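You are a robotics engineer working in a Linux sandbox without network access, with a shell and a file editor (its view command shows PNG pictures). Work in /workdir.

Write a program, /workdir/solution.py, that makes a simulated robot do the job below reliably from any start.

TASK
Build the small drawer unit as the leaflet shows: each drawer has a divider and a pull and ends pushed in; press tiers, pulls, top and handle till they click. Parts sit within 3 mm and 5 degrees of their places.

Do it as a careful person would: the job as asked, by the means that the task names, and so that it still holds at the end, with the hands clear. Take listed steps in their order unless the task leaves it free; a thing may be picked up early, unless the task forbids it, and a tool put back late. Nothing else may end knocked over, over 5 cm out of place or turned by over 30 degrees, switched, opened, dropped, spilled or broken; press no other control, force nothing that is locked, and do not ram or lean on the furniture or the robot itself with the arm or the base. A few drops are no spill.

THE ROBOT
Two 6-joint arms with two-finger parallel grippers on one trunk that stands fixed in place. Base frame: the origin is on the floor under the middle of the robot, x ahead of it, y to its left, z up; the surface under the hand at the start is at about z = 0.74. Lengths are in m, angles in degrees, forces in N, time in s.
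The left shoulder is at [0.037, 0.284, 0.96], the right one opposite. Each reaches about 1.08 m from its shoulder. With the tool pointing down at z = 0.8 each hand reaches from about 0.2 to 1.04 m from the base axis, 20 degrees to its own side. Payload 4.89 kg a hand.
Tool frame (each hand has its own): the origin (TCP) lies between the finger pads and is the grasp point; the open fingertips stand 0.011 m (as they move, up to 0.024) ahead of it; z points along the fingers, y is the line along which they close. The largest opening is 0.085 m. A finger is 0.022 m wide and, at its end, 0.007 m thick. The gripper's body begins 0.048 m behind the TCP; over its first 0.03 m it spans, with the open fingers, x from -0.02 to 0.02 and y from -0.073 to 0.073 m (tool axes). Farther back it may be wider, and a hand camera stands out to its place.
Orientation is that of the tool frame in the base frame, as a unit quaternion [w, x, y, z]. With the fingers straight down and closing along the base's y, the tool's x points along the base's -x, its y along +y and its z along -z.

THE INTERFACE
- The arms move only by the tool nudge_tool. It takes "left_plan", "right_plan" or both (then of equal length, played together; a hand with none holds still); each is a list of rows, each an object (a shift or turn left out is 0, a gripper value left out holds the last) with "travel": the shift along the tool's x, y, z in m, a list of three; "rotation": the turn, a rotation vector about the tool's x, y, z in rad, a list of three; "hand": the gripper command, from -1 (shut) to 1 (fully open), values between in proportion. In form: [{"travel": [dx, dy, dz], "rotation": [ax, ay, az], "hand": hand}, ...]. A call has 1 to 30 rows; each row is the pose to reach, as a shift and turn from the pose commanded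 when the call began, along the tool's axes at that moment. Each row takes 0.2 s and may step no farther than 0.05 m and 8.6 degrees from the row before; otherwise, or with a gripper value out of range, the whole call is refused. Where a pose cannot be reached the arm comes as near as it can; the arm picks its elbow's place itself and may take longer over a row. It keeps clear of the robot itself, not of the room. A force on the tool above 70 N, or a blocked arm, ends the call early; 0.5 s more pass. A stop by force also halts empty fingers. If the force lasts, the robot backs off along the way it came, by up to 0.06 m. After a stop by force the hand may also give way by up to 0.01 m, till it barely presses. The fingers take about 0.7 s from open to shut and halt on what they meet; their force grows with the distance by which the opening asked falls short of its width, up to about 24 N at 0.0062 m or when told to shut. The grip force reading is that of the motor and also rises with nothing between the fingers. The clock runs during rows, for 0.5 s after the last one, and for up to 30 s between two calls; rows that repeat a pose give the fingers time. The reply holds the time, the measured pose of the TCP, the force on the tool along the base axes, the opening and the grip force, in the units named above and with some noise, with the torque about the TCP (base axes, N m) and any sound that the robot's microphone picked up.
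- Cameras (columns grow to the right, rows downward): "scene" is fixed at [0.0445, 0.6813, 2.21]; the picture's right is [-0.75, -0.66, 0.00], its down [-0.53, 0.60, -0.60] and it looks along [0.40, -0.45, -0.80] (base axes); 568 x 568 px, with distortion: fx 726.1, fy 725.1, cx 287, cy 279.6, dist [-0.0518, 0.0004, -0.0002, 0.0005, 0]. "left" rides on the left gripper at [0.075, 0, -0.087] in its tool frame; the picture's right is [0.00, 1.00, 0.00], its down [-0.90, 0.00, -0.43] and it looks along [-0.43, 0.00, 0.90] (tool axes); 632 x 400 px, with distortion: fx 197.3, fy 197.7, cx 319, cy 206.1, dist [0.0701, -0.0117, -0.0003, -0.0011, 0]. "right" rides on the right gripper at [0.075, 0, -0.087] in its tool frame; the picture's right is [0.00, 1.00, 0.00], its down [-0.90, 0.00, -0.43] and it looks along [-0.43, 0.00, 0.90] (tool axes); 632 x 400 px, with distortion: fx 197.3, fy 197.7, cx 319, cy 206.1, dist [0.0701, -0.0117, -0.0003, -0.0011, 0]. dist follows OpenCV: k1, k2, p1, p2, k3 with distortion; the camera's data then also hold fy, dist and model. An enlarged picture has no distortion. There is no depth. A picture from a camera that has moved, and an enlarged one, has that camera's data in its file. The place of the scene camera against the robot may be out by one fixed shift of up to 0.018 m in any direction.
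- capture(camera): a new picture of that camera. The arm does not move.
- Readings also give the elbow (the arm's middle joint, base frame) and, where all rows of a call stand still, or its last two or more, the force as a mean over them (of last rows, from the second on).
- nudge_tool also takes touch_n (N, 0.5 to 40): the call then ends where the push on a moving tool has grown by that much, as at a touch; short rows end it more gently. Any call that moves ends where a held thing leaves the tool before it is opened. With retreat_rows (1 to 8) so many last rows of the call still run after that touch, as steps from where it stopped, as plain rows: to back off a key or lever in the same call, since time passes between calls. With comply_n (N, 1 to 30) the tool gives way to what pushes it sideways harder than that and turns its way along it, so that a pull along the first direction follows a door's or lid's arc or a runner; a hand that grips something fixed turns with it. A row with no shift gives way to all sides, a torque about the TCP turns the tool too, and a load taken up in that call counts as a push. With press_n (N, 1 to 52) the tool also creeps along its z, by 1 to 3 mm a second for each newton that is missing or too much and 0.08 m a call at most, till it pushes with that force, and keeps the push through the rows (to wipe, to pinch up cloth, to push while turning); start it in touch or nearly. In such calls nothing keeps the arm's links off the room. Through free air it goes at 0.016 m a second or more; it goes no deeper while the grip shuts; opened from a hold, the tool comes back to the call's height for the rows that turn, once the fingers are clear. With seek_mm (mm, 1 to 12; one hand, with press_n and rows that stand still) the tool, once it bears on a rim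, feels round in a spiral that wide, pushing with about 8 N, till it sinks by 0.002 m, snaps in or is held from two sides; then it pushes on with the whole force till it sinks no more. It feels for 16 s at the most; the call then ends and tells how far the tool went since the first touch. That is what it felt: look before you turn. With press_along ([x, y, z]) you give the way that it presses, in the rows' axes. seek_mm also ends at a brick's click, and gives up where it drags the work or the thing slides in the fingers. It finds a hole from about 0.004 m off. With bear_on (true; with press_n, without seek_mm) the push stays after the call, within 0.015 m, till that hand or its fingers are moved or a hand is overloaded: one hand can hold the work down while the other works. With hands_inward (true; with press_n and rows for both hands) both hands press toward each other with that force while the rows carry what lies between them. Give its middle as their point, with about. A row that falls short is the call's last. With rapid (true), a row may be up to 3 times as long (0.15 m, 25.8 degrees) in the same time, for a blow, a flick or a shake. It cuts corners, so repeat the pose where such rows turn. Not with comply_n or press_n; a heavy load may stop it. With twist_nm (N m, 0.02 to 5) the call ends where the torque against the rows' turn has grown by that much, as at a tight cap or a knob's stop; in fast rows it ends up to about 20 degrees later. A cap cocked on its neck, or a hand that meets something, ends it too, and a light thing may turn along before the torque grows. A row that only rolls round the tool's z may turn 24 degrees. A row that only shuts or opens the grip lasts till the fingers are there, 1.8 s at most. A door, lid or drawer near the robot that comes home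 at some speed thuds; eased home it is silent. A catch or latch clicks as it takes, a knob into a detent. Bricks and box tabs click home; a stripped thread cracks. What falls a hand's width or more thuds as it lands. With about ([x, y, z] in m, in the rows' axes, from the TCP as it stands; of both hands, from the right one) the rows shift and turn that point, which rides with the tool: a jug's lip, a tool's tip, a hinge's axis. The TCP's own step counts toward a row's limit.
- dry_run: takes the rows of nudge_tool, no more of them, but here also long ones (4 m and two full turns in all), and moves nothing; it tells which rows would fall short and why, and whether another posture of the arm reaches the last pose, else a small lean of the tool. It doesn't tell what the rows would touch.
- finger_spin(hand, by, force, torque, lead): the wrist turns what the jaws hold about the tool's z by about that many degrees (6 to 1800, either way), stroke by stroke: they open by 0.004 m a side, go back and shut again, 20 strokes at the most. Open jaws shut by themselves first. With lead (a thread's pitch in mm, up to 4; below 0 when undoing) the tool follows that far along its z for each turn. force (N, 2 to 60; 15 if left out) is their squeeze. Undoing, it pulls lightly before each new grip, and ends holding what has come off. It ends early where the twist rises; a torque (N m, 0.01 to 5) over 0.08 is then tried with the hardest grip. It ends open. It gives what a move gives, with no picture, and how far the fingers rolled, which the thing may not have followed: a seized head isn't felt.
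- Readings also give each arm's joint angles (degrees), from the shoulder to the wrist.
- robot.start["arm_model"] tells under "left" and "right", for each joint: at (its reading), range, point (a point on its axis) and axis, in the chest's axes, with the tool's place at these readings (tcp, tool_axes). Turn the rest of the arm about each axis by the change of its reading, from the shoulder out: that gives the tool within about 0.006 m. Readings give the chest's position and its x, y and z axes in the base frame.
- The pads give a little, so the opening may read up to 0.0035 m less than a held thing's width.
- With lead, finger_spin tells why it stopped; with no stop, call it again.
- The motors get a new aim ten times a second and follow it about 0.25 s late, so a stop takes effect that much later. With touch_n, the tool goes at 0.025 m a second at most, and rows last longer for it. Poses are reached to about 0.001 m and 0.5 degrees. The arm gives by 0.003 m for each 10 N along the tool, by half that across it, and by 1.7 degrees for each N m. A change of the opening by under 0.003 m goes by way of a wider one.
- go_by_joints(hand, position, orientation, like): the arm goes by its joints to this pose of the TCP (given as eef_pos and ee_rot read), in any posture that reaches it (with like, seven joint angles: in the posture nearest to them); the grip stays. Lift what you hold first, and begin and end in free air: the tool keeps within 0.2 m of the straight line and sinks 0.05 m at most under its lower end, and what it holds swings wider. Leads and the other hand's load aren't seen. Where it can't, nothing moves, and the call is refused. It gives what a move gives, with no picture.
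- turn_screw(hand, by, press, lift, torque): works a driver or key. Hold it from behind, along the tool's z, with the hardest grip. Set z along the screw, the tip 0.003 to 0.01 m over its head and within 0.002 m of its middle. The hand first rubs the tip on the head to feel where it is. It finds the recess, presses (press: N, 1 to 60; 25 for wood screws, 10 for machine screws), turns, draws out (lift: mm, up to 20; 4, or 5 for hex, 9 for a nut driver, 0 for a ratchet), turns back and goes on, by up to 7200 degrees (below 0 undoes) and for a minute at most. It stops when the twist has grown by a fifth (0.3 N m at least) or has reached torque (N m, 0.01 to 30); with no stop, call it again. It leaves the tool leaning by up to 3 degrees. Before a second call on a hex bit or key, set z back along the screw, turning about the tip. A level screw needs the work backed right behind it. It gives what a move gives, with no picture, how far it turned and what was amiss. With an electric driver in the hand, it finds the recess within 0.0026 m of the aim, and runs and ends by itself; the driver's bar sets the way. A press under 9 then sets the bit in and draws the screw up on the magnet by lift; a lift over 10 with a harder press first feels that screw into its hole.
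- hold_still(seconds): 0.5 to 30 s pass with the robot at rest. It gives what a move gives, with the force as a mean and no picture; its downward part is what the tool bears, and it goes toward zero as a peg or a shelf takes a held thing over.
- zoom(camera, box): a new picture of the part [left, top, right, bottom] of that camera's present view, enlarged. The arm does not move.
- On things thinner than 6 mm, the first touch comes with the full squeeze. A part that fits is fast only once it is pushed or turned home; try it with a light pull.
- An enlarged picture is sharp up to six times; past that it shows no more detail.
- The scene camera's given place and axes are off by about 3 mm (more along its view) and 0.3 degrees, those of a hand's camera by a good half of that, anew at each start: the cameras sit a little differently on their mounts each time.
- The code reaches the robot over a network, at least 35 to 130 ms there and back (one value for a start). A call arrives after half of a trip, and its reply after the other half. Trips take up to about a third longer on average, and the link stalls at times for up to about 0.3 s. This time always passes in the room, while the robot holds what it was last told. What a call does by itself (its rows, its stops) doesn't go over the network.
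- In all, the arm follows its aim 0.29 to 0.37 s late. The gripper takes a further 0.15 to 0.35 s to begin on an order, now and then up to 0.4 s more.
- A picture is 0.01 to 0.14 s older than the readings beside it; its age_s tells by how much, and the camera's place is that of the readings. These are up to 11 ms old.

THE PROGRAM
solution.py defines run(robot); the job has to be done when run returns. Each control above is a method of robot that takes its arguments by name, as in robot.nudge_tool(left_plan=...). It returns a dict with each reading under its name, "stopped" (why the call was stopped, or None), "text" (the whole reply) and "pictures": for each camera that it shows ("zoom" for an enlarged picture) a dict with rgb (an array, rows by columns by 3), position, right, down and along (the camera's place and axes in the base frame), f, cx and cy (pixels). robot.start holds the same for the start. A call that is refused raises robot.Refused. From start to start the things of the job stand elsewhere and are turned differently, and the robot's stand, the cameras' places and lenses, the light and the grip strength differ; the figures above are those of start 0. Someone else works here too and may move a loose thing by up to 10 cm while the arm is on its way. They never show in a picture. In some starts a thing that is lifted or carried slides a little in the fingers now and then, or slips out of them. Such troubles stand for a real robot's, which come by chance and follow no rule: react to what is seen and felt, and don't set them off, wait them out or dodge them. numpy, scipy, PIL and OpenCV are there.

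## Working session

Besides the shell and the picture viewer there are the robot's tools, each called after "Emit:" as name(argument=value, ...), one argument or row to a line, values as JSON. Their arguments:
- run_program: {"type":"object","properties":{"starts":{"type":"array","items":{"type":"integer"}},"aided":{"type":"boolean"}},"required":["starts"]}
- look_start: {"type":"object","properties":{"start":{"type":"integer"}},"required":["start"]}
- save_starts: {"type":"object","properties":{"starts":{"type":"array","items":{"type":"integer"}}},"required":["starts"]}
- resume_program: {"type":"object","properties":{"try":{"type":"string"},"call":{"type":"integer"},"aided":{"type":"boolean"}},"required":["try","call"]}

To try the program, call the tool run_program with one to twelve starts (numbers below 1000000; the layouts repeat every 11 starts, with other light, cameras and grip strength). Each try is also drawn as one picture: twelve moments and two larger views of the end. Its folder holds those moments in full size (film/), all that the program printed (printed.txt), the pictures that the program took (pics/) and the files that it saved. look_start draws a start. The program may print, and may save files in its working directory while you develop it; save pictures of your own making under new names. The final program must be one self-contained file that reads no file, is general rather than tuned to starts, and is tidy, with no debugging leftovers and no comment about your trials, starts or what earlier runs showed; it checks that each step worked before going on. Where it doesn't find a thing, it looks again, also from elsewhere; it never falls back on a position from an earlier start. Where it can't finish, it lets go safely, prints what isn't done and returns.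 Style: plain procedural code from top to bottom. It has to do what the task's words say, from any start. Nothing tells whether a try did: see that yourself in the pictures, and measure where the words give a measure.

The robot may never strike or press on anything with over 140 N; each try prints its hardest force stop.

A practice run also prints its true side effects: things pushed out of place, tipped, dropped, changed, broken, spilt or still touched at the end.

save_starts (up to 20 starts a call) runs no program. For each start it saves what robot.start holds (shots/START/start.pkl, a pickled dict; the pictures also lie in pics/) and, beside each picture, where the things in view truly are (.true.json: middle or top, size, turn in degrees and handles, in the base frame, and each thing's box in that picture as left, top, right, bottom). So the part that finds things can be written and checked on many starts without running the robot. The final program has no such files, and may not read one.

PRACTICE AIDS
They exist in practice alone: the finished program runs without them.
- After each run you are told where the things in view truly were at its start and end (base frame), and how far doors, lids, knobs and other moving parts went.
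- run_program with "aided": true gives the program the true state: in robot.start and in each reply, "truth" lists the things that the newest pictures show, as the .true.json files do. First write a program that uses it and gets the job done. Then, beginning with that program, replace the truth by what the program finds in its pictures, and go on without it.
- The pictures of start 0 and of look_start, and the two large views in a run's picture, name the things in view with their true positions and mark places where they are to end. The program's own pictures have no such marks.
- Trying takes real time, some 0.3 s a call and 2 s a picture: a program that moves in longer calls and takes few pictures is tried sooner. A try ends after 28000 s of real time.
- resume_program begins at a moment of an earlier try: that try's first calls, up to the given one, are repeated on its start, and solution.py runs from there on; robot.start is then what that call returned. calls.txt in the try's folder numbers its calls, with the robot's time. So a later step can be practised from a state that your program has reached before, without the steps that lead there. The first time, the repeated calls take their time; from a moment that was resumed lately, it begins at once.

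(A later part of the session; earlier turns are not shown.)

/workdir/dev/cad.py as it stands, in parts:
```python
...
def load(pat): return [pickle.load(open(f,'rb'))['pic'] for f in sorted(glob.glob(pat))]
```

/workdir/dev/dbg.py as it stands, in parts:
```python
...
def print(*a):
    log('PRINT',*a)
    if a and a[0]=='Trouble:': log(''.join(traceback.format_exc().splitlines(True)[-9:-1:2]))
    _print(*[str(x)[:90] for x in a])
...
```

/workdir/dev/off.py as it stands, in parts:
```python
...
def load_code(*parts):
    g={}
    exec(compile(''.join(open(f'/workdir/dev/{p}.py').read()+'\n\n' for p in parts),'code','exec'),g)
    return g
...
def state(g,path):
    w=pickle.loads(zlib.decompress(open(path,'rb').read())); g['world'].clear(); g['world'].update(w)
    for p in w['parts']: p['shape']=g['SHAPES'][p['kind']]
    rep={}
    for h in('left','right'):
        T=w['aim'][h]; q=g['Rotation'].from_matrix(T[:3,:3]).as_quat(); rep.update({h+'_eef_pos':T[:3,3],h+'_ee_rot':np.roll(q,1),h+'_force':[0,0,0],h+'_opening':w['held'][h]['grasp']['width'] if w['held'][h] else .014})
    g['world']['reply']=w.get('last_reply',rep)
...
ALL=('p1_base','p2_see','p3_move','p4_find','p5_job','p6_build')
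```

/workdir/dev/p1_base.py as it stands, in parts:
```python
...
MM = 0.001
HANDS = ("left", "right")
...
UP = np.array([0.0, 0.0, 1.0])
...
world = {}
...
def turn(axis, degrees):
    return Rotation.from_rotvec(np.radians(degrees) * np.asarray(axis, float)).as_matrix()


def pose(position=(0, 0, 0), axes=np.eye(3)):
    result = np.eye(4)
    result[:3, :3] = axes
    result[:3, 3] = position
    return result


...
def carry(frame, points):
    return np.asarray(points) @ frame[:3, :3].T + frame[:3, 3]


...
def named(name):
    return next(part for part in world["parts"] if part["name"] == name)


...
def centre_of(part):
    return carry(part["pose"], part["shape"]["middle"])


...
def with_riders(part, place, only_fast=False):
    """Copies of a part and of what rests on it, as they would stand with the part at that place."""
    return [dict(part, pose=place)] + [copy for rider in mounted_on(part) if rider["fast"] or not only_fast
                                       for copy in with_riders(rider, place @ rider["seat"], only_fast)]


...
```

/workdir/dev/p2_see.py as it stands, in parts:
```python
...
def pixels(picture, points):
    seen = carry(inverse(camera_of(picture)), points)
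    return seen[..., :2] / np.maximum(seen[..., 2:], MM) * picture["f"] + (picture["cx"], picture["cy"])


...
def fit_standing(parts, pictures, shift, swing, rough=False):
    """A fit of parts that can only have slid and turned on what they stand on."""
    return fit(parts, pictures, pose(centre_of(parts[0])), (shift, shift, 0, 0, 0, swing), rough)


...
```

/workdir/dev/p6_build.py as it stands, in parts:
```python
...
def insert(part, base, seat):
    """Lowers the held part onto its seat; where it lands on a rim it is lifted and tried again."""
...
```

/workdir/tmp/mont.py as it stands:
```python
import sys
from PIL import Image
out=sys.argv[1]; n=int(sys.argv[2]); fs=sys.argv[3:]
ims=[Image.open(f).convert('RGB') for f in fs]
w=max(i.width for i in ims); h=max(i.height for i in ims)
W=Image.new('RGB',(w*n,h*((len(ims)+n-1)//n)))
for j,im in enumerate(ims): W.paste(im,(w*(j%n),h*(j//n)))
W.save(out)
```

View /workdir/runs/018_start1/film.png

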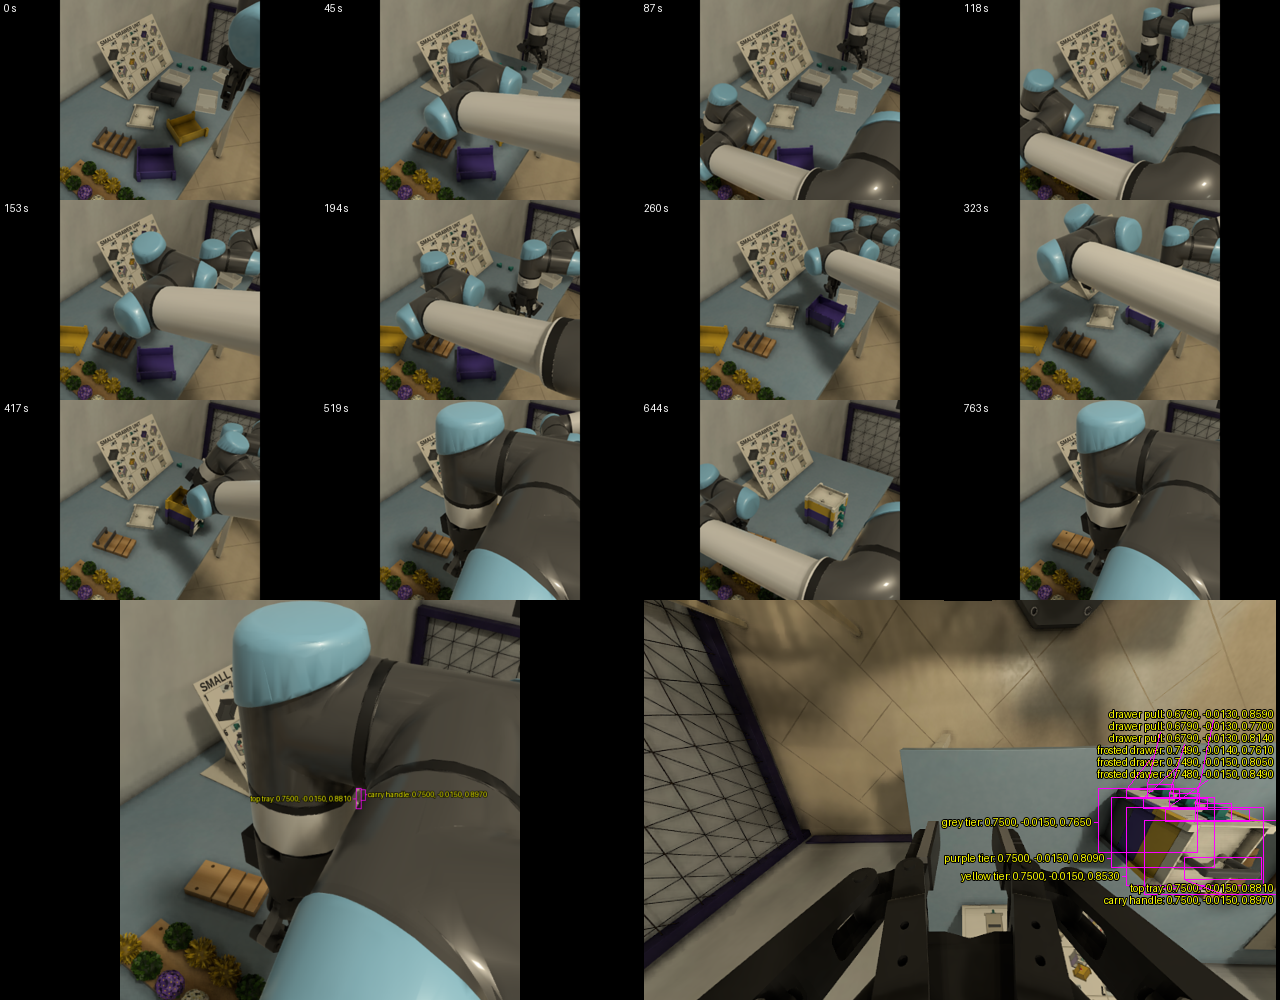

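```bash
cd /workdir && sec(){ awk -v a="== state $2 " '$0~a{f=1;next} /== state/{f=0} f' runs/$1/log.txt | grep -v "^#" | cut -c1-130; }; sec 018_start1 233; echo; sec 018_start1 301 | head -62; echo; sec 018_start5 231 | head -40
```

```text
>> advance divider
>> pick_up ('divider 3', 'left', 'tilt', 0, 'w', 2.9, [0.0, 0.0, 38.0], 0.2)
  fit89 rack ['l'] e0.90 c1.00 [271] [0.2, -0.2, 0.0, 0.0, 0.0, 0.06]
  fit90 divider 3 ['l'] e0.92 c0.88 [168] [-0.0, 0.1, 0.0, 0.0, 0.0, 0.06]
  fit91 divider 3 ['l', 'r'] e0.75 c0.90 [63, 184] [-2.2, -0.0, -1.2, -1.65, -0.19, 0.23]
<< refit_in_hand [-2.1, -0.4, -1.2, -1.65, -0.19, 0.23]
  fit92 grey tier+purple tier+yellow tier ['l', 'r'] e0.67 c0.89 [110, 898] [0.8, 2.0, 0.0, 0.0, 0.0, 0.09]
  fit93 drawer 1+pull 3 ['l', 'r'] e0.49 c0.80 [287, 549] [0.4, 0.3, 0.0, 0.0, 0.0, -0.39]
  fit94 drawer 1+pull 3 ['l', 'r'] e0.49 c0.80 [283, 550] [0.4, 0.3, 0.0, 0.0, 0.0, -0.39]
<< guide [0.6, 0.2, 0.1, -0.06, 0.04, -0.07]
<< guide [0.3, 0.4, 36.8, -0.06, 0.04, -0.07]
<< guide [-0.2, 0.5, -0.2, 0.0, 0.0, 0.0]
<< guide [0.5, -0.1, -0.2, -0.06, 0.04, -0.07]
<< guide [0.2, -0.6, 36.6, -0.06, 0.04, -0.07]
<< guide [0.3, -0.6, 0.3, 0.0, 0.0, 0.0]
  fit95 divider 3 ['l', 'r'] e0.76 c0.97 [69, 182] [-0.2, -0.0, -0.1, 0.08, 0.17, 0.01]
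<< refit_in_hand [-2.4, -0.4, -1.3, -1.57, -0.02, 0.25]
  fit96 grey tier+purple tier+yellow tier ['l', 'r'] e0.64 c0.87 [146, 850] [0.1, -0.4, 0.0, 0.0, 0.0, -0.13]
  fit97 drawer 1+pull 3 ['l', 'r'] e0.47 c0.80 [194, 474] [0.2, 0.6, 0.0, 0.0, 0.0, -0.0]
  fit98 drawer 1+pull 3 ['l', 'r'] e0.46 c0.79 [208, 457] [0.3, 2.0, 0.0, 0.0, 0.0, 0.78]
<< guide [-0.4, -0.5, 0.7, 0.11, -0.19, 0.05]
<< guide [0.2, 0.6, 37.0, 0.11, -0.19, 0.05]
<< guide [0.5, 0.4, -0.0, 0.0, 0.0, 0.0]
<< guide [0.1, 0.9, -0.3, 0.11, -0.19, 0.05]
<< guide [0.6, 0.1, 36.8, 0.11, -0.19, 0.05]
<< guide [1.0, -0.4, -0.0, 0.0, 0.0, 0.0]
  fit99 divider 3 ['l', 'r'] e0.75 c0.95 [91, 170] [0.2, 0.1, -0.3, -0.15, 0.25, -0.17]
<< refit_in_hand [-2.3, -0.3, -1.6, -1.72, 0.23, 0.08]
  fit100 grey tier+purple tier+yellow tier ['l', 'r'] e0.59 c0.85 [132, 792] [-0.0, 0.1, 0.0, 0.0, 0.0, 0.0]
  fit101 drawer 1+pull 3 ['l', 'r'] e0.46 c0.80 [211, 460] [0.1, 0.1, 0.0, 0.0, 0.0, -0.02]
  fit102 drawer 1+pull 3 ['l', 'r'] e0.47 c0.78 [231, 457] [0.1, 1.3, 0.0, 0.0, 0.0, 0.74]
<< guide [0.4, -0.2, -0.1, -0.06, -0.26, -0.04]
<< guide [0.4, -0.0, 37.4, -0.06, -0.26, -0.04]
<< guide [0.3, 1.0, 0.5, 0.0, 0.0, 0.0]
<< guide [0.6, 0.7, -0.6, -0.06, -0.26, -0.04]
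<< guide [-0.2, -0.0, 37.3, -0.06, -0.26, -0.04]
<< guide [-0.2, 0.1, -0.3, 0.0, 0.0, 0.0]
  fit103 divider 3 ['l', 'r'] e0.76 c0.92 [98, 169] [0.3, 0.0, 0.3, -0.01, 0.11, -0.05]
<< refit_in_hand [-2.0, -0.3, -1.4, -1.73, 0.34, 0.04]
  fit104 grey tier+purple tier+yellow tier ['l', 'r'] e0.61 c0.88 [157, 800] [0.0, 0.0, 0.0, 0.0, 0.0, -0.02]
  fit105 drawer 1+pull 3 ['l', 'r'] e0.45 c0.78 [154, 475] [-0.1, -0.1, 0.0, 0.0, 0.0, -0.02]
  fit106 drawer 1+pull 3 ['l', 'r'] e0.47 c0.79 [204, 476] [-0.1, -1.2, 0.0, 0.0, 0.0, -0.73]
<< guide [0.4, -0.9, 0.6, -0.05, -0.15, 0.27]
<< guide [0.3, -0.5, 37.0, -0.05, -0.15, 0.27]
<< guide [-0.1, -0.3, -0.0, 0.0, 0.0, 0.0]
<< guide [0.2, -0.4, 0.2, -0.05, -0.15, 0.27]
<< guide [-0.5, 0.5, 3.8, -0.05, 0.0, -0.21]
  fit107 grey tier+purple tier+yellow tier ['l', 'r'] e0.61 c0.83 [252, 712] [2.2, 0.3, 0.0, 0.0, 0.0, -0.87]
  fit108 drawer 1+pull 3 ['l', 'r'] e0.44 c0.80 [187, 403] [0.2, -0.3, 0.0, 0.0, 0.0, -0.28]
  fit109 drawer 1+pull 3 ['l', 'r'] e0.42 c0.79 [160, 376] [0.3, 1.4, 0.0, 0.0, 0.0, 0.96]
  fit110 divider 3 ['l', 'r'] e0.84 c0.98 [226, 110] [-1.4, 0.8, 2.2, 1.06, -0.65, 0.93]
<< inspect ('divider 3', [-1.0, -1.3, 2.2, 0.61, 1.08, 0.93])

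>> advance handle
>> pick_up ('handle', 'left', 'tilt', 15, 'w', 10.6, [-6.0, 0.0, 53.0], 1.8)
  fit118 handle ['l'] e0.60 c0.80 [101] [3.7, -2.1, 0.0, 0.0, 0.0, -0.12]
  fit119 handle ['l', 'r'] e0.63 c0.88 [64, 136] [-1.2, 0.2, 0.0, 0.68, -0.76, 0.4]
<< refit_in_hand [-1.0, 0.3, 0.0, 0.68, -0.76, 0.4]
  fit120 grey tier+purple tier+yellow tier+top tray ['l', 'r'] e0.69 c0.81 [214, 1178] [0.1, 0.5, 0.0, 0.0, 0.0, -0.02]
<< guide [0.2, -0.6, -1.2, 0.1, 0.14, -0.22]
<< guide [-0.4, -0.8, 10.1, 0.17, 0.23, -0.13]
<< guide [-0.6, -1.5, 0.9, -0.08, 0.08, -0.01]
<< guide [-0.6, -0.3, 1.0, 0.02, -0.27, -0.15]
<< guide [-0.6, 0.2, 10.3, -0.16, -0.26, -0.09]
<< guide [0.0, 0.4, -0.1, 0.17, -0.01, -0.06]
  fit121 handle ['l', 'r'] e0.65 c1.00 [59, 139] [-0.2, -0.4, 0.0, -0.11, 0.13, -0.7]
<< refit_in_hand [-1.3, -0.1, 0.0, 0.57, -0.63, -0.3]
  fit122 grey tier+purple tier+yellow tier+top tray ['l', 'r'] e0.70 c0.80 [221, 1250] [0.4, 0.6, 0.0, 0.0, 0.0, -0.2]
<< guide [0.2, 1.4, -0.4, 0.11, -0.06, 0.17]
<< guide [-0.1, 0.5, 9.9, 0.09, -0.06, 0.33]
<< guide [-0.2, 0.2, 0.1, 0.02, -0.0, -0.16]
<< guide [0.5, 0.3, 0.1, 0.11, -0.06, 0.17]
<< guide [-0.1, -0.7, 10.1, 0.11, -0.06, 0.17]
<< guide [0.1, 0.3, -0.8, 0.0, 0.0, 0.0]
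  fit123 handle ['l', 'r'] e0.64 c0.95 [52, 168] [1.5, 0.3, 0.1, -0.87, 1.03, 0.5]
<< refit_in_hand [-0.0, 0.1, 0.2, -0.31, 0.4, 0.2]
  fit124 grey tier+purple tier+yellow tier+top tray ['l', 'r'] e0.70 c0.81 [227, 1256] [0.0, -0.0, 0.0, 0.0, 0.0, -0.02]
<< guide [0.7, 0.5, -0.4, -0.03, -0.1, 0.05]
<< guide [1.1, 0.6, 10.9, -0.11, -0.18, 0.04]
<< guide [0.3, -0.2, 0.4, 0.08, 0.08, 0.01]
<< guide [-0.0, 0.0, 0.4, -0.03, -0.1, 0.05]
<< guide [0.2, -1.0, 10.5, -0.03, -0.26, 0.05]
<< guide [0.1, -0.6, -0.6, -0.0, 0.16, 0.0]
  fit125 handle ['l', 'r'] e0.69 c0.95 [57, 166] [-0.0, 0.1, 0.0, -0.08, 0.1, -0.01]
<< refit_in_hand [-0.1, 0.2, 0.2, -0.39, 0.5, 0.19]
  fit126 grey tier+purple tier+yellow tier+top tray ['l', 'r'] e0.68 c0.78 [253, 1238] [0.2, 0.2, 0.0, 0.0, 0.0, -0.01]
<< guide [-0.2, -0.2, 0.5, -0.11, -0.2, 0.05]
<< guide [-0.7, 0.5, 11.8, -0.11, -0.2, 0.05]
<< guide [-1.0, -0.0, 0.3, 0.0, 0.0, 0.0]
<< guide [-1.3, 0.1, 0.2, -0.11, -0.2, 0.05]
<< guide [-0.7, -0.4, 11.6, -0.19, -0.28, 0.04]
<< guide [-0.4, 0.3, -0.9, 0.08, 0.08, 0.01]
  fit127 handle ['l', 'r'] e0.70 c0.95 [58, 170] [0.0, 0.1, -0.1, 0.08, -0.07, -0.05]
<< refit_in_hand [-0.0, 0.3, 0.1, -0.31, 0.44, 0.14]
  fit128 grey tier+purple tier+yellow tier+top tray ['l', 'r'] e0.71 c0.80 [228, 1239] [-0.0, 0.2, 0.0, 0.0, 0.0, 0.04]
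<< guide [-0.1, 0.6, 0.1, -0.05, -0.14, 0.07]
<< guide [0.4, -0.1, 11.8, -0.05, -0.14, 0.07]
<< guide [0.0, -0.1, 0.7, 0.0, 0.0, 0.0]
<< guide [-0.0, -0.4, 0.5, -0.05, -0.14, 0.07]
<< guide [0.3, -0.2, 2.9, -0.03, 0.03, -0.09]
  fit129 grey tier+purple tier+yellow tier+top tray ['l', 'r'] e0.69 c0.76 [279, 1212] [-0.2, 1.2, 0.0, 0.0, 0.0, 0.04]
  fit130 handle ['l', 'r'] e0.58 c0.92 [95, 186] [0.1, -0.0, -0.6, -0.13, -1.16, 0.24]
  fit131 handle ['l', 'r'] e0.50 c0.88 [112, 110] [-0.6, -1.3, 2.0, 0.2, -0.19, 0.16]
<< inspect ('handle', [0.1, 0.5, -0.6, 1.16, -0.1, 0.24])
  fit132 grey tier+purple tier+yellow tier+top tray+handle ['l', 'r'] e0.65 c0.81 [327, 1213] [-0.9, -0.3, 0.0, 0.0, 0.0, 0.17]
  fit133 drawer 1+pull 3 ['l', 'r'] e0.63 c0.77 [278, 176] [-0.1, -1.4, 0.0, 0.0, 0.0, 0.04]
  fit134 grey tier+purple tier+yellow tier+top tray+handle ['l', 'r'] e0.65 c0.82 [314, 1214] [0.0, 0.0, 0.0, 0.0, 0.0, 0.01]
  fit135 drawer 2+pull 1 ['l', 'r'] e0.72 c0.84 [416, 171] [-0.0, -0.8, 0.0, 0.0, 0.0, 0.28]
  fit136 grey tier+purple tier+yellow tier+top tray+handle ['l', 'r'] e0.65 c0.82 [318, 1208] [0.0, -0.0, 0.0, 0.0, 0.0, -0.0]
  fit137 drawer 3+pull 2 ['l', 'r'] e0.75 c0.84 [435, 278] [-0.6, -1.6, 0.0, 0.0, 0.0, -0.31]
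<< drawers_out [[0.7, -1.0, 3.0, 0.0, 0.0, -0.91], [0.3, -1.0, 3.0, 0.0, 0.0, -0.31], [0.0, -3.8, 3.0, 0.0, 0.0, -0.37]]
>> push_in ('drawer 3', [0.0, -3.8, 3.0, 0.0, 0.0, -0.37])
  fit138 grey tier+purple tier+yellow tier+top tray+handle ['l', 'r'] e0.65 c0.68 [108, 1691] [2.8, 0.6, 0.0, 0.0, 0.0, -0.29]
  fit139 drawer 1+pull 3 ['l', 'r'] e0.70 c0.94 [235] [1.0, 0.2, 0.0, 0.0, 0.0, 0.72]
  fit140 grey tier+purple tier+yellow tier+top tray+handle ['l', 'r'] e0.64 c0.67 [232, 1691] [0.0, -0.0, 0.0, 0.0, 0.0, 0.01]

>> advance top tray
>> pick_up ('top tray', 'left', 'tilt', 0, 'w', 3.0, [0.0, 64.0, 29.0], 0.7)
  fit84 top tray ['l'] e0.84 c0.94 [729] [-0.0, -0.1, 0.0, 0.0, 0.0, -0.02]
  fit85 top tray ['l', 'r'] e0.74 c0.63 [458, 576] [-0.6, -0.3, 0.8, -0.47, 0.22, -0.04]
<< refit_in_hand [-0.6, -0.4, 0.8, -0.47, 0.22, -0.04]
  fit86 grey tier+purple tier+yellow tier ['l', 'r'] e0.74 c0.67 [592, 1102] [0.0, 0.3, 0.0, 0.0, 0.0, -0.13]
<< guide [1.0, 0.5, -0.1, 0.15, 0.06, -0.22]
<< guide [0.2, -0.9, 6.6, 0.15, 0.06, -0.14]
<< guide [0.2, 0.1, 0.7, -0.0, -0.0, -0.08]
<< guide [1.2, -0.8, 0.6, -0.26, -0.18, 0.26]
<< guide [0.4, -0.6, 6.3, -0.26, -0.02, 0.26]
<< guide [0.1, 0.1, 0.1, 0.0, 0.0, 0.0]
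  fit87 top tray ['l', 'r'] e0.68 c0.65 [400, 596] [0.2, 0.5, -0.7, 0.07, 0.06, -0.06]
<< refit_in_hand [-0.4, 0.1, 0.0, -0.39, 0.28, -0.1]
  fit88 grey tier+purple tier+yellow tier ['l', 'r'] e0.67 c0.65 [648, 1083] [-0.3, 0.1, 0.0, 0.0, 0.0, -0.0]
<< guide [-0.5, -0.1, 0.3, -0.17, 0.04, -0.16]
<< guide [-1.0, -0.2, 6.7, -0.17, 0.04, -0.16]
<< guide [-0.8, -0.4, -0.6, 0.0, 0.0, 0.0]
<< guide [-1.0, -0.0, 0.1, -0.17, 0.04, -0.16]
<< guide [-0.1, -0.3, 7.1, -0.25, 0.28, -0.08]
<< guide [1.1, 0.5, 1.1, 0.0, 0.0, 0.0]
  fit89 top tray ['l', 'r'] e0.67 c0.66 [387, 630] [-0.2, -0.0, 0.7, 0.1, -0.06, 0.1]
<< refit_in_hand [-0.6, 0.1, 0.7, -0.29, 0.23, 0.0]
  fit90 grey tier+purple tier+yellow tier ['l', 'r'] e0.69 c0.63 [609, 1093] [-0.7, 0.3, 0.0, 0.0, 0.0, -0.15]
<< guide [0.7, 0.5, 0.5, 0.21, 0.47, -0.03]
<< guide [-0.7, -0.5, 5.7, 0.21, 0.47, -0.03]
<< guide [-0.0, 0.2, 0.5, 0.0, 0.0, 0.0]
<< guide [-0.3, -0.1, -0.0, -0.11, -0.34, -0.03]
<< guide [-0.7, -0.6, 6.2, -0.11, -0.02, 0.05]
<< guide [0.4, -0.7, 0.6, -0.08, 0.08, -0.08]
  fit91 top tray ['l', 'r'] e0.68 c0.66 [417, 614] [0.3, -0.2, -0.6, -0.32, -0.03, -0.17]
<< refit_in_hand [-0.3, -0.1, 0.1, -0.61, 0.2, -0.17]
  fit92 grey tier+purple tier+yellow tier ['l', 'r'] e0.63 c0.67 [572, 937] [0.4, 0.3, 0.0, 0.0, 0.0, -0.15]
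<< guide [0.3, -0.0, 0.5, 0.12, 0.04, 0.38]
<< guide [0.2, -0.6, 3.0, 0.04, -0.04, 0.38]
  fit93 grey tier+purple tier+yellow tier ['l', 'r'] e0.66 c0.62 [614, 848] [0.2, -0.3, 0.0, 0.0, 0.0, 0.03]
  fit94 top tray ['l', 'r'] e0.72 c0.69 [568, 721] [0.1, -0.4, 2.0, -0.07, 0.08, 0.08]
<< inspect ('top tray', [-0.4, -0.0, 2.0, 0.08, 0.07, 0.08])
>> press top tray
  fit95 grey tier+purple tier+yellow tier ['l', 'r'] e0.73 c0.68 [349, 870] [0.2, 0.1, 0.0, 0.0, 0.0, 0.16]
```

```bash
cd /workdir && python tmp/mont.py tmp/a.png 1 runs/018_start1/fit093.jpg runs/018_start1/fit091.jpg runs/018_start1/fit119.jpg; sec(){ awk -v a="== state $2 " '$0~a{f=1;next} /== state/{f=0} f' runs/$1/log.txt | grep -v "^#" | cut -c1-130; }; sec 018_start1 210; sec 018_start1 45
```

```text
>> advance pull
>> pick_up ('pull 3', 'right', 'tilt', 15, 'w', 24.0, [-6.0, 0.0, 28.0], 1.6)
  fit76 pull 3 ['r'] e0.72 c0.84 [348] [3.3, -2.0, 0.0, 0.0, 0.0, -3.47]
  fit77 pull 3 ['r', 'l'] e0.57 c0.57 [232, 129] [-0.8, -0.1, 1.5, -0.18, 1.21, -0.11]
<< refit_in_hand [-1.1, -0.1, 1.5, -0.18, 1.21, -0.11]
  fit78 grey tier+purple tier+yellow tier ['r', 'l'] e0.62 c0.83 [78, 985] [0.2, -1.6, 0.0, 0.0, 0.0, -0.08]
  fit79 drawer 1 ['r', 'l'] e0.57 c0.86 [67, 330] [-0.3, -0.2, 0.0, 0.0, 0.0, 0.35]
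<< guide [0.5, 0.1, 0.6, 0.02, 0.11, -0.06]
<< guide [0.9, -0.9, 12.0, 0.02, 0.11, -0.06]
<< guide [1.8, 0.4, -1.3, 0.0, 0.0, 0.0]
<< guide [1.0, 0.7, -0.4, 0.02, 0.11, -0.06]
<< guide [-0.2, 0.1, 12.0, 0.02, 0.11, -0.06]
<< guide [0.2, -0.2, -1.3, 0.0, 0.0, 0.0]
  fit80 pull 3 ['r', 'l'] e0.57 c0.56 [212, 174] [-0.3, 0.0, 0.3, -0.17, 0.11, 0.06]
<< refit_in_hand [-1.5, -0.1, 1.8, -0.34, 1.32, -0.05]
  fit81 grey tier+purple tier+yellow tier ['r', 'l'] e0.63 c0.82 [73, 914] [0.0, -0.1, 0.0, 0.0, 0.0, -0.02]
  fit82 drawer 1 ['r', 'l'] e0.51 c0.77 [47, 228] [-0.5, 0.5, 0.0, 0.0, 0.0, -0.39]
  fit83 drawer 1 ['r', 'l'] e0.40 c0.64 [44, 222] [-0.4, 5.1, 0.0, 0.0, 0.0, -0.42]
<< guide [0.5, -0.5, -1.3, -0.23, -0.1, -0.04]
<< guide [-1.1, 0.2, 2.6, -0.13, 0.14, -0.19]
  fit84 grey tier+purple tier+yellow tier ['r', 'l'] e0.64 c0.83 [21, 918] [-0.0, 0.1, 0.0, 0.0, 0.0, -0.08]
  fit85 drawer 1 ['r', 'l'] e0.47 c0.80 [67, 261] [0.3, 0.0, 0.0, 0.0, 0.0, 0.1]
  fit86 drawer 1 ['r', 'l'] e0.47 c0.80 [67, 263] [0.3, 0.0, 0.0, 0.0, 0.0, 0.11]
  fit87 pull 3 ['r', 'l'] e0.60 c0.72 [292, 189] [-0.1, 1.8, 0.7, -0.33, 0.17, -0.49]
  fit88 pull 3 ['r', 'l'] e0.26 c0.29 [147, 102] [-0.6, -0.6, -0.1, 1.22, -3.18, -0.05]
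<< inspect ('pull 3', [-1.8, -0.1, 0.7, -0.17, -0.33, -0.49])
>> advance drawer
>> pick_up ('drawer 3', 'right', 'tilt', 0, 'w', 2.4, [0.0, -62.0, 31.0], 0.0)
  fit7 drawer 3 ['r'] e0.73 c0.99 [523] [-0.1, -0.0, 0.0, 0.0, 0.0, -0.07]
  fit8 drawer 3 ['r', 'l'] e0.59 c0.98 [306, 299] [0.0, -0.3, -1.2, -0.64, 0.1, -0.01]
<< refit_in_hand [0.0, -0.5, -1.2, -0.64, 0.1, -0.01]
  fit9 grey tier ['r', 'l'] e0.77 c0.72 [243, 386] [-0.4, 0.4, 0.0, 0.0, 0.0, 0.05]
<< guide [0.2, 1.6, -0.1, -0.07, -0.34, -0.19]
<< guide [-0.8, -1.1, 1.7, -0.23, -0.18, 0.3]
<< guide [-1.4, -0.8, -1.2, -0.23, -0.18, 0.3]
  fit10 grey tier ['r', 'l'] e0.62 c0.66 [270, 458] [1.5, 0.7, 0.0, 0.0, 0.0, 0.03]
  fit11 drawer 3 ['r', 'l'] e0.61 c0.90 [455, 258] [-1.5, 0.3, -0.1, -0.37, 0.24, 0.36]
  fit12 drawer 3 ['r', 'l'] e0.22 c0.63 [119, 86] [-1.0, -1.3, -1.1, -0.94, -0.13, 0.35]
<< inspect ('drawer 3', [-0.2, -1.6, -0.1, -0.24, -0.37, 0.36])
```

View /workdir/tmp/a.png

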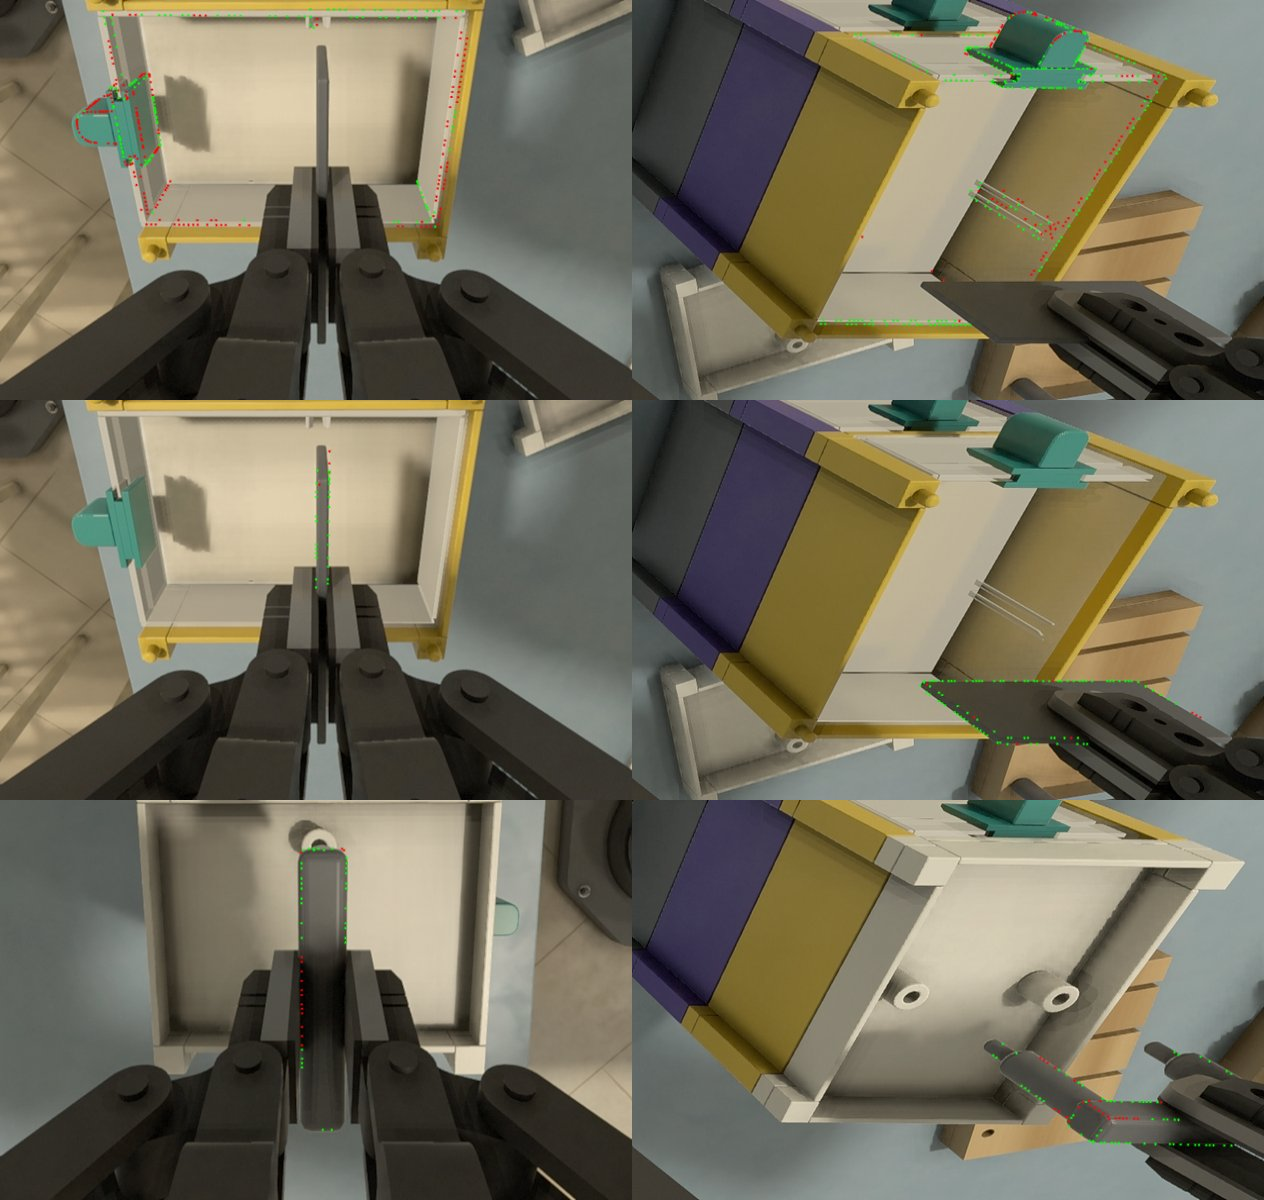

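```bash
cd /workdir && ls runs/018_start1/pics | head -8; ls runs/018_start1/pics | wc -l; cat runs/018_start1/pics/002_zoom.json; echo; cat > tmp/ba.py <<'E'
import sys; sys.path.insert(0,'dev')
from off import *
g=load_code(*ALL); globals().update(g)
def load_run(d):
    meta=pickle.load(open(d+'/meta.pkl','rb')); fs=sorted(glob.glob(d+'/pics/*_zoom.png'))
    assert len(fs)==len(meta),(len(fs),len(meta))
    for m,f in zip(meta,fs): m['file']=f
    return meta
def pic(m): return dict(m,rgb=cv2.imread(m['file'])[...,::-1].copy())
if __name__=='__main__':
  d=sys.argv[1]; meta=load_run(d); states=sorted(glob.glob(d+'/state_*.pkl')); calls=[int(s[-7:-4]) for s in states]
  groups=[]
  for i in range(14,len(meta)-1):
    a,b=meta[i],meta[i+1]
    if b['call']==a['call']+1 and a['hand']!=b['hand']:
        k=max(j for j,c in enumerate(calls) if c<=a['call']); state(g,states[k])
        for p,(n,T) in zip(world['parts'],a['parts']): p['pose']=T
        grey=named('grey tier'); G=with_riders(grey,grey['pose'],True); P=[]
        for m in(a,b):
            r=fit_standing(G,[pic(m)],1.2,.6)
            if r['edges']>.5 and len(r['pairs'][0][1])>150: q,pts,sp,ac=r['pairs'][0]; P.append((m,pts[::3],sp[::3],ac[::3]))
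        if len(P)==2: groups.append((centre_of(grey),P))
  print(len(groups),'pairs; table',world['table']); m0={h:world['mount'][h].copy() for h in HANDS}; U=np.r_[[MM]*3,[np.radians(.1)]*3]
  print('mount',[np.round(m0[h]/U,1).tolist() for h in HANDS])
  def res(v,free):
    world['mount']={h:m0[h]+free*U*v[6*k:6*k+6] for k,h in enumerate(HANDS)}; out=[v[:13]*.3]
    for (c,P),(x,y,w) in zip(groups,v[13:].reshape(-1,3)):
        M=pose(c+MM*np.r_[x,y,free*v[12]],turn(UP,w))@pose(-c)
        out+=[((pixels(m,carry(M,pts))-sp)*ac).sum(1) for m,pts,sp,ac in P]
    return np.concatenate(out)
  for free in(0,1):
    r=least_squares(res,np.zeros(13+3*len(groups)),loss='soft_l1',f_scale=.4,args=(free,),max_nfev=15)
    print('rms',np.sqrt((r.fun**2).mean()).round(3),np.round(r.x[:6],1),np.round(r.x[6:12],1),np.round(r.x[12],2))
E
python tmp/ba.py runs/018_start1; python tmp/ba.py runs/018_start5
```

```text
000_left.json
000_left.png
000_right.json
000_right.png
000_scene.json
000_scene.png
002_zoom.json
002_zoom.png
230
{"position": [0.7015, 0.3592, 1.1084], "right": [-0.001, 1.0, 0.0004], "down": [0.9027, 0.0007, 0.4302], "along": [0.4302, 0.0007, -0.9027], "f": 342.4, "cx": 315.0, "cy": 337.1, "age_s": 0.029}
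26 pairs; table 0.7392816563179079
mount [[-1.5, 1.8, 1.8, -1.4, -0.9, 1.0], [-2.2, 2.0, -0.3, -1.4, 0.7, 2.6]]
rms 1.006 [0. 0. 0. 0. 0. 0.] [0. 0. 0. 0. 0. 0.] 0.0
rms 0.659 [-0.6  0.  -0.7 -1.   1.7  0.1] [-0.6  0.4 -1.5  0.  -0.1 -1.1] 1.09
24 pairs; table 0.7398955157696658
mount [[1.3, 0.1, 0.3, 0.4, 0.5, -0.1], [-1.7, -0.7, -0.9, 0.5, 0.1, -1.3]]
rms 0.754 [0. 0. 0. 0. 0. 0.] [0. 0. 0. 0. 0. 0.] 0.0
rms 0.652 [-0.2 -0.  -0.4 -0.7  0.9 -0.4] [-0.4  0.6 -1.   1.   0.3  0.6] 0.67
```

```bash
cd /workdir; ls; ls dev runs tmp | head -150; wc -l dev/*.py; nproc
```

```text
dev
pics
runs
shots
solution.py
start0
tmp
dev:
base0.py
build.py
cad.py
dbg.py
e1.py
e2.py
e3.py
e4.py
e5.py
e6.py
fit1.py
fit2.py
full.py
off.py
ortho.py
p1_base.py
p2_see.py
p3_move.py
p4_find.py
p5_job.py
p6_build.py
sub.py

runs:
002_start1
003_start1
004_start1
005_start1
006_start1
007_start0
007_start1
007_start10
007_start2
007_start3
007_start4
007_start5
007_start6
007_start7
007_start8
007_start9
008_start5
009_start5
010_start5
011_start5
012_start5
013_start5
014_start5
015_start5
016_start5
017_start1
017_start5
018_start1
018_start5

tmp:
a.png
b.png
ba.py
c.png
col.py
d2.py
d3.py
d4.py
d5.py
d6.py
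d7.py
d8.py
d9.py
det.py
det2.py
h0.png
h1.png
h10.png
h2.png
h3.png
h4.png
h5.png
h6.png
h7.png
h8.png
h9.png
lay.py
mont.py
o1
o2
pv.py
r1.py
sc0.png
sc1.png
site.py
sum.py
w0.pkl
w1.pkl
w10.pkl
w2.pkl
w3.pkl
w4.pkl
w5.pkl
w6.pkl
w7.pkl
w8.pkl
w9.pkl
    42 dev/base0.py
    11 dev/build.py
   123 dev/cad.py
    86 dev/dbg.py
    58 dev/e1.py
    17 dev/e2.py
    40 dev/e3.py
    21 dev/e4.py
    60 dev/e5.py
    58 dev/e6.py
    11 dev/fit1.py
    13 dev/fit2.py
     8 dev/full.py
    61 dev/off.py
    17 dev/ortho.py
   418 dev/p1_base.py
   387 dev/p2_see.py
   236 dev/p3_move.py
    78 dev/p4_find.py
   148 dev/p5_job.py
   268 dev/p6_build.py
     4 dev/sub.py
  2165 total
2
```

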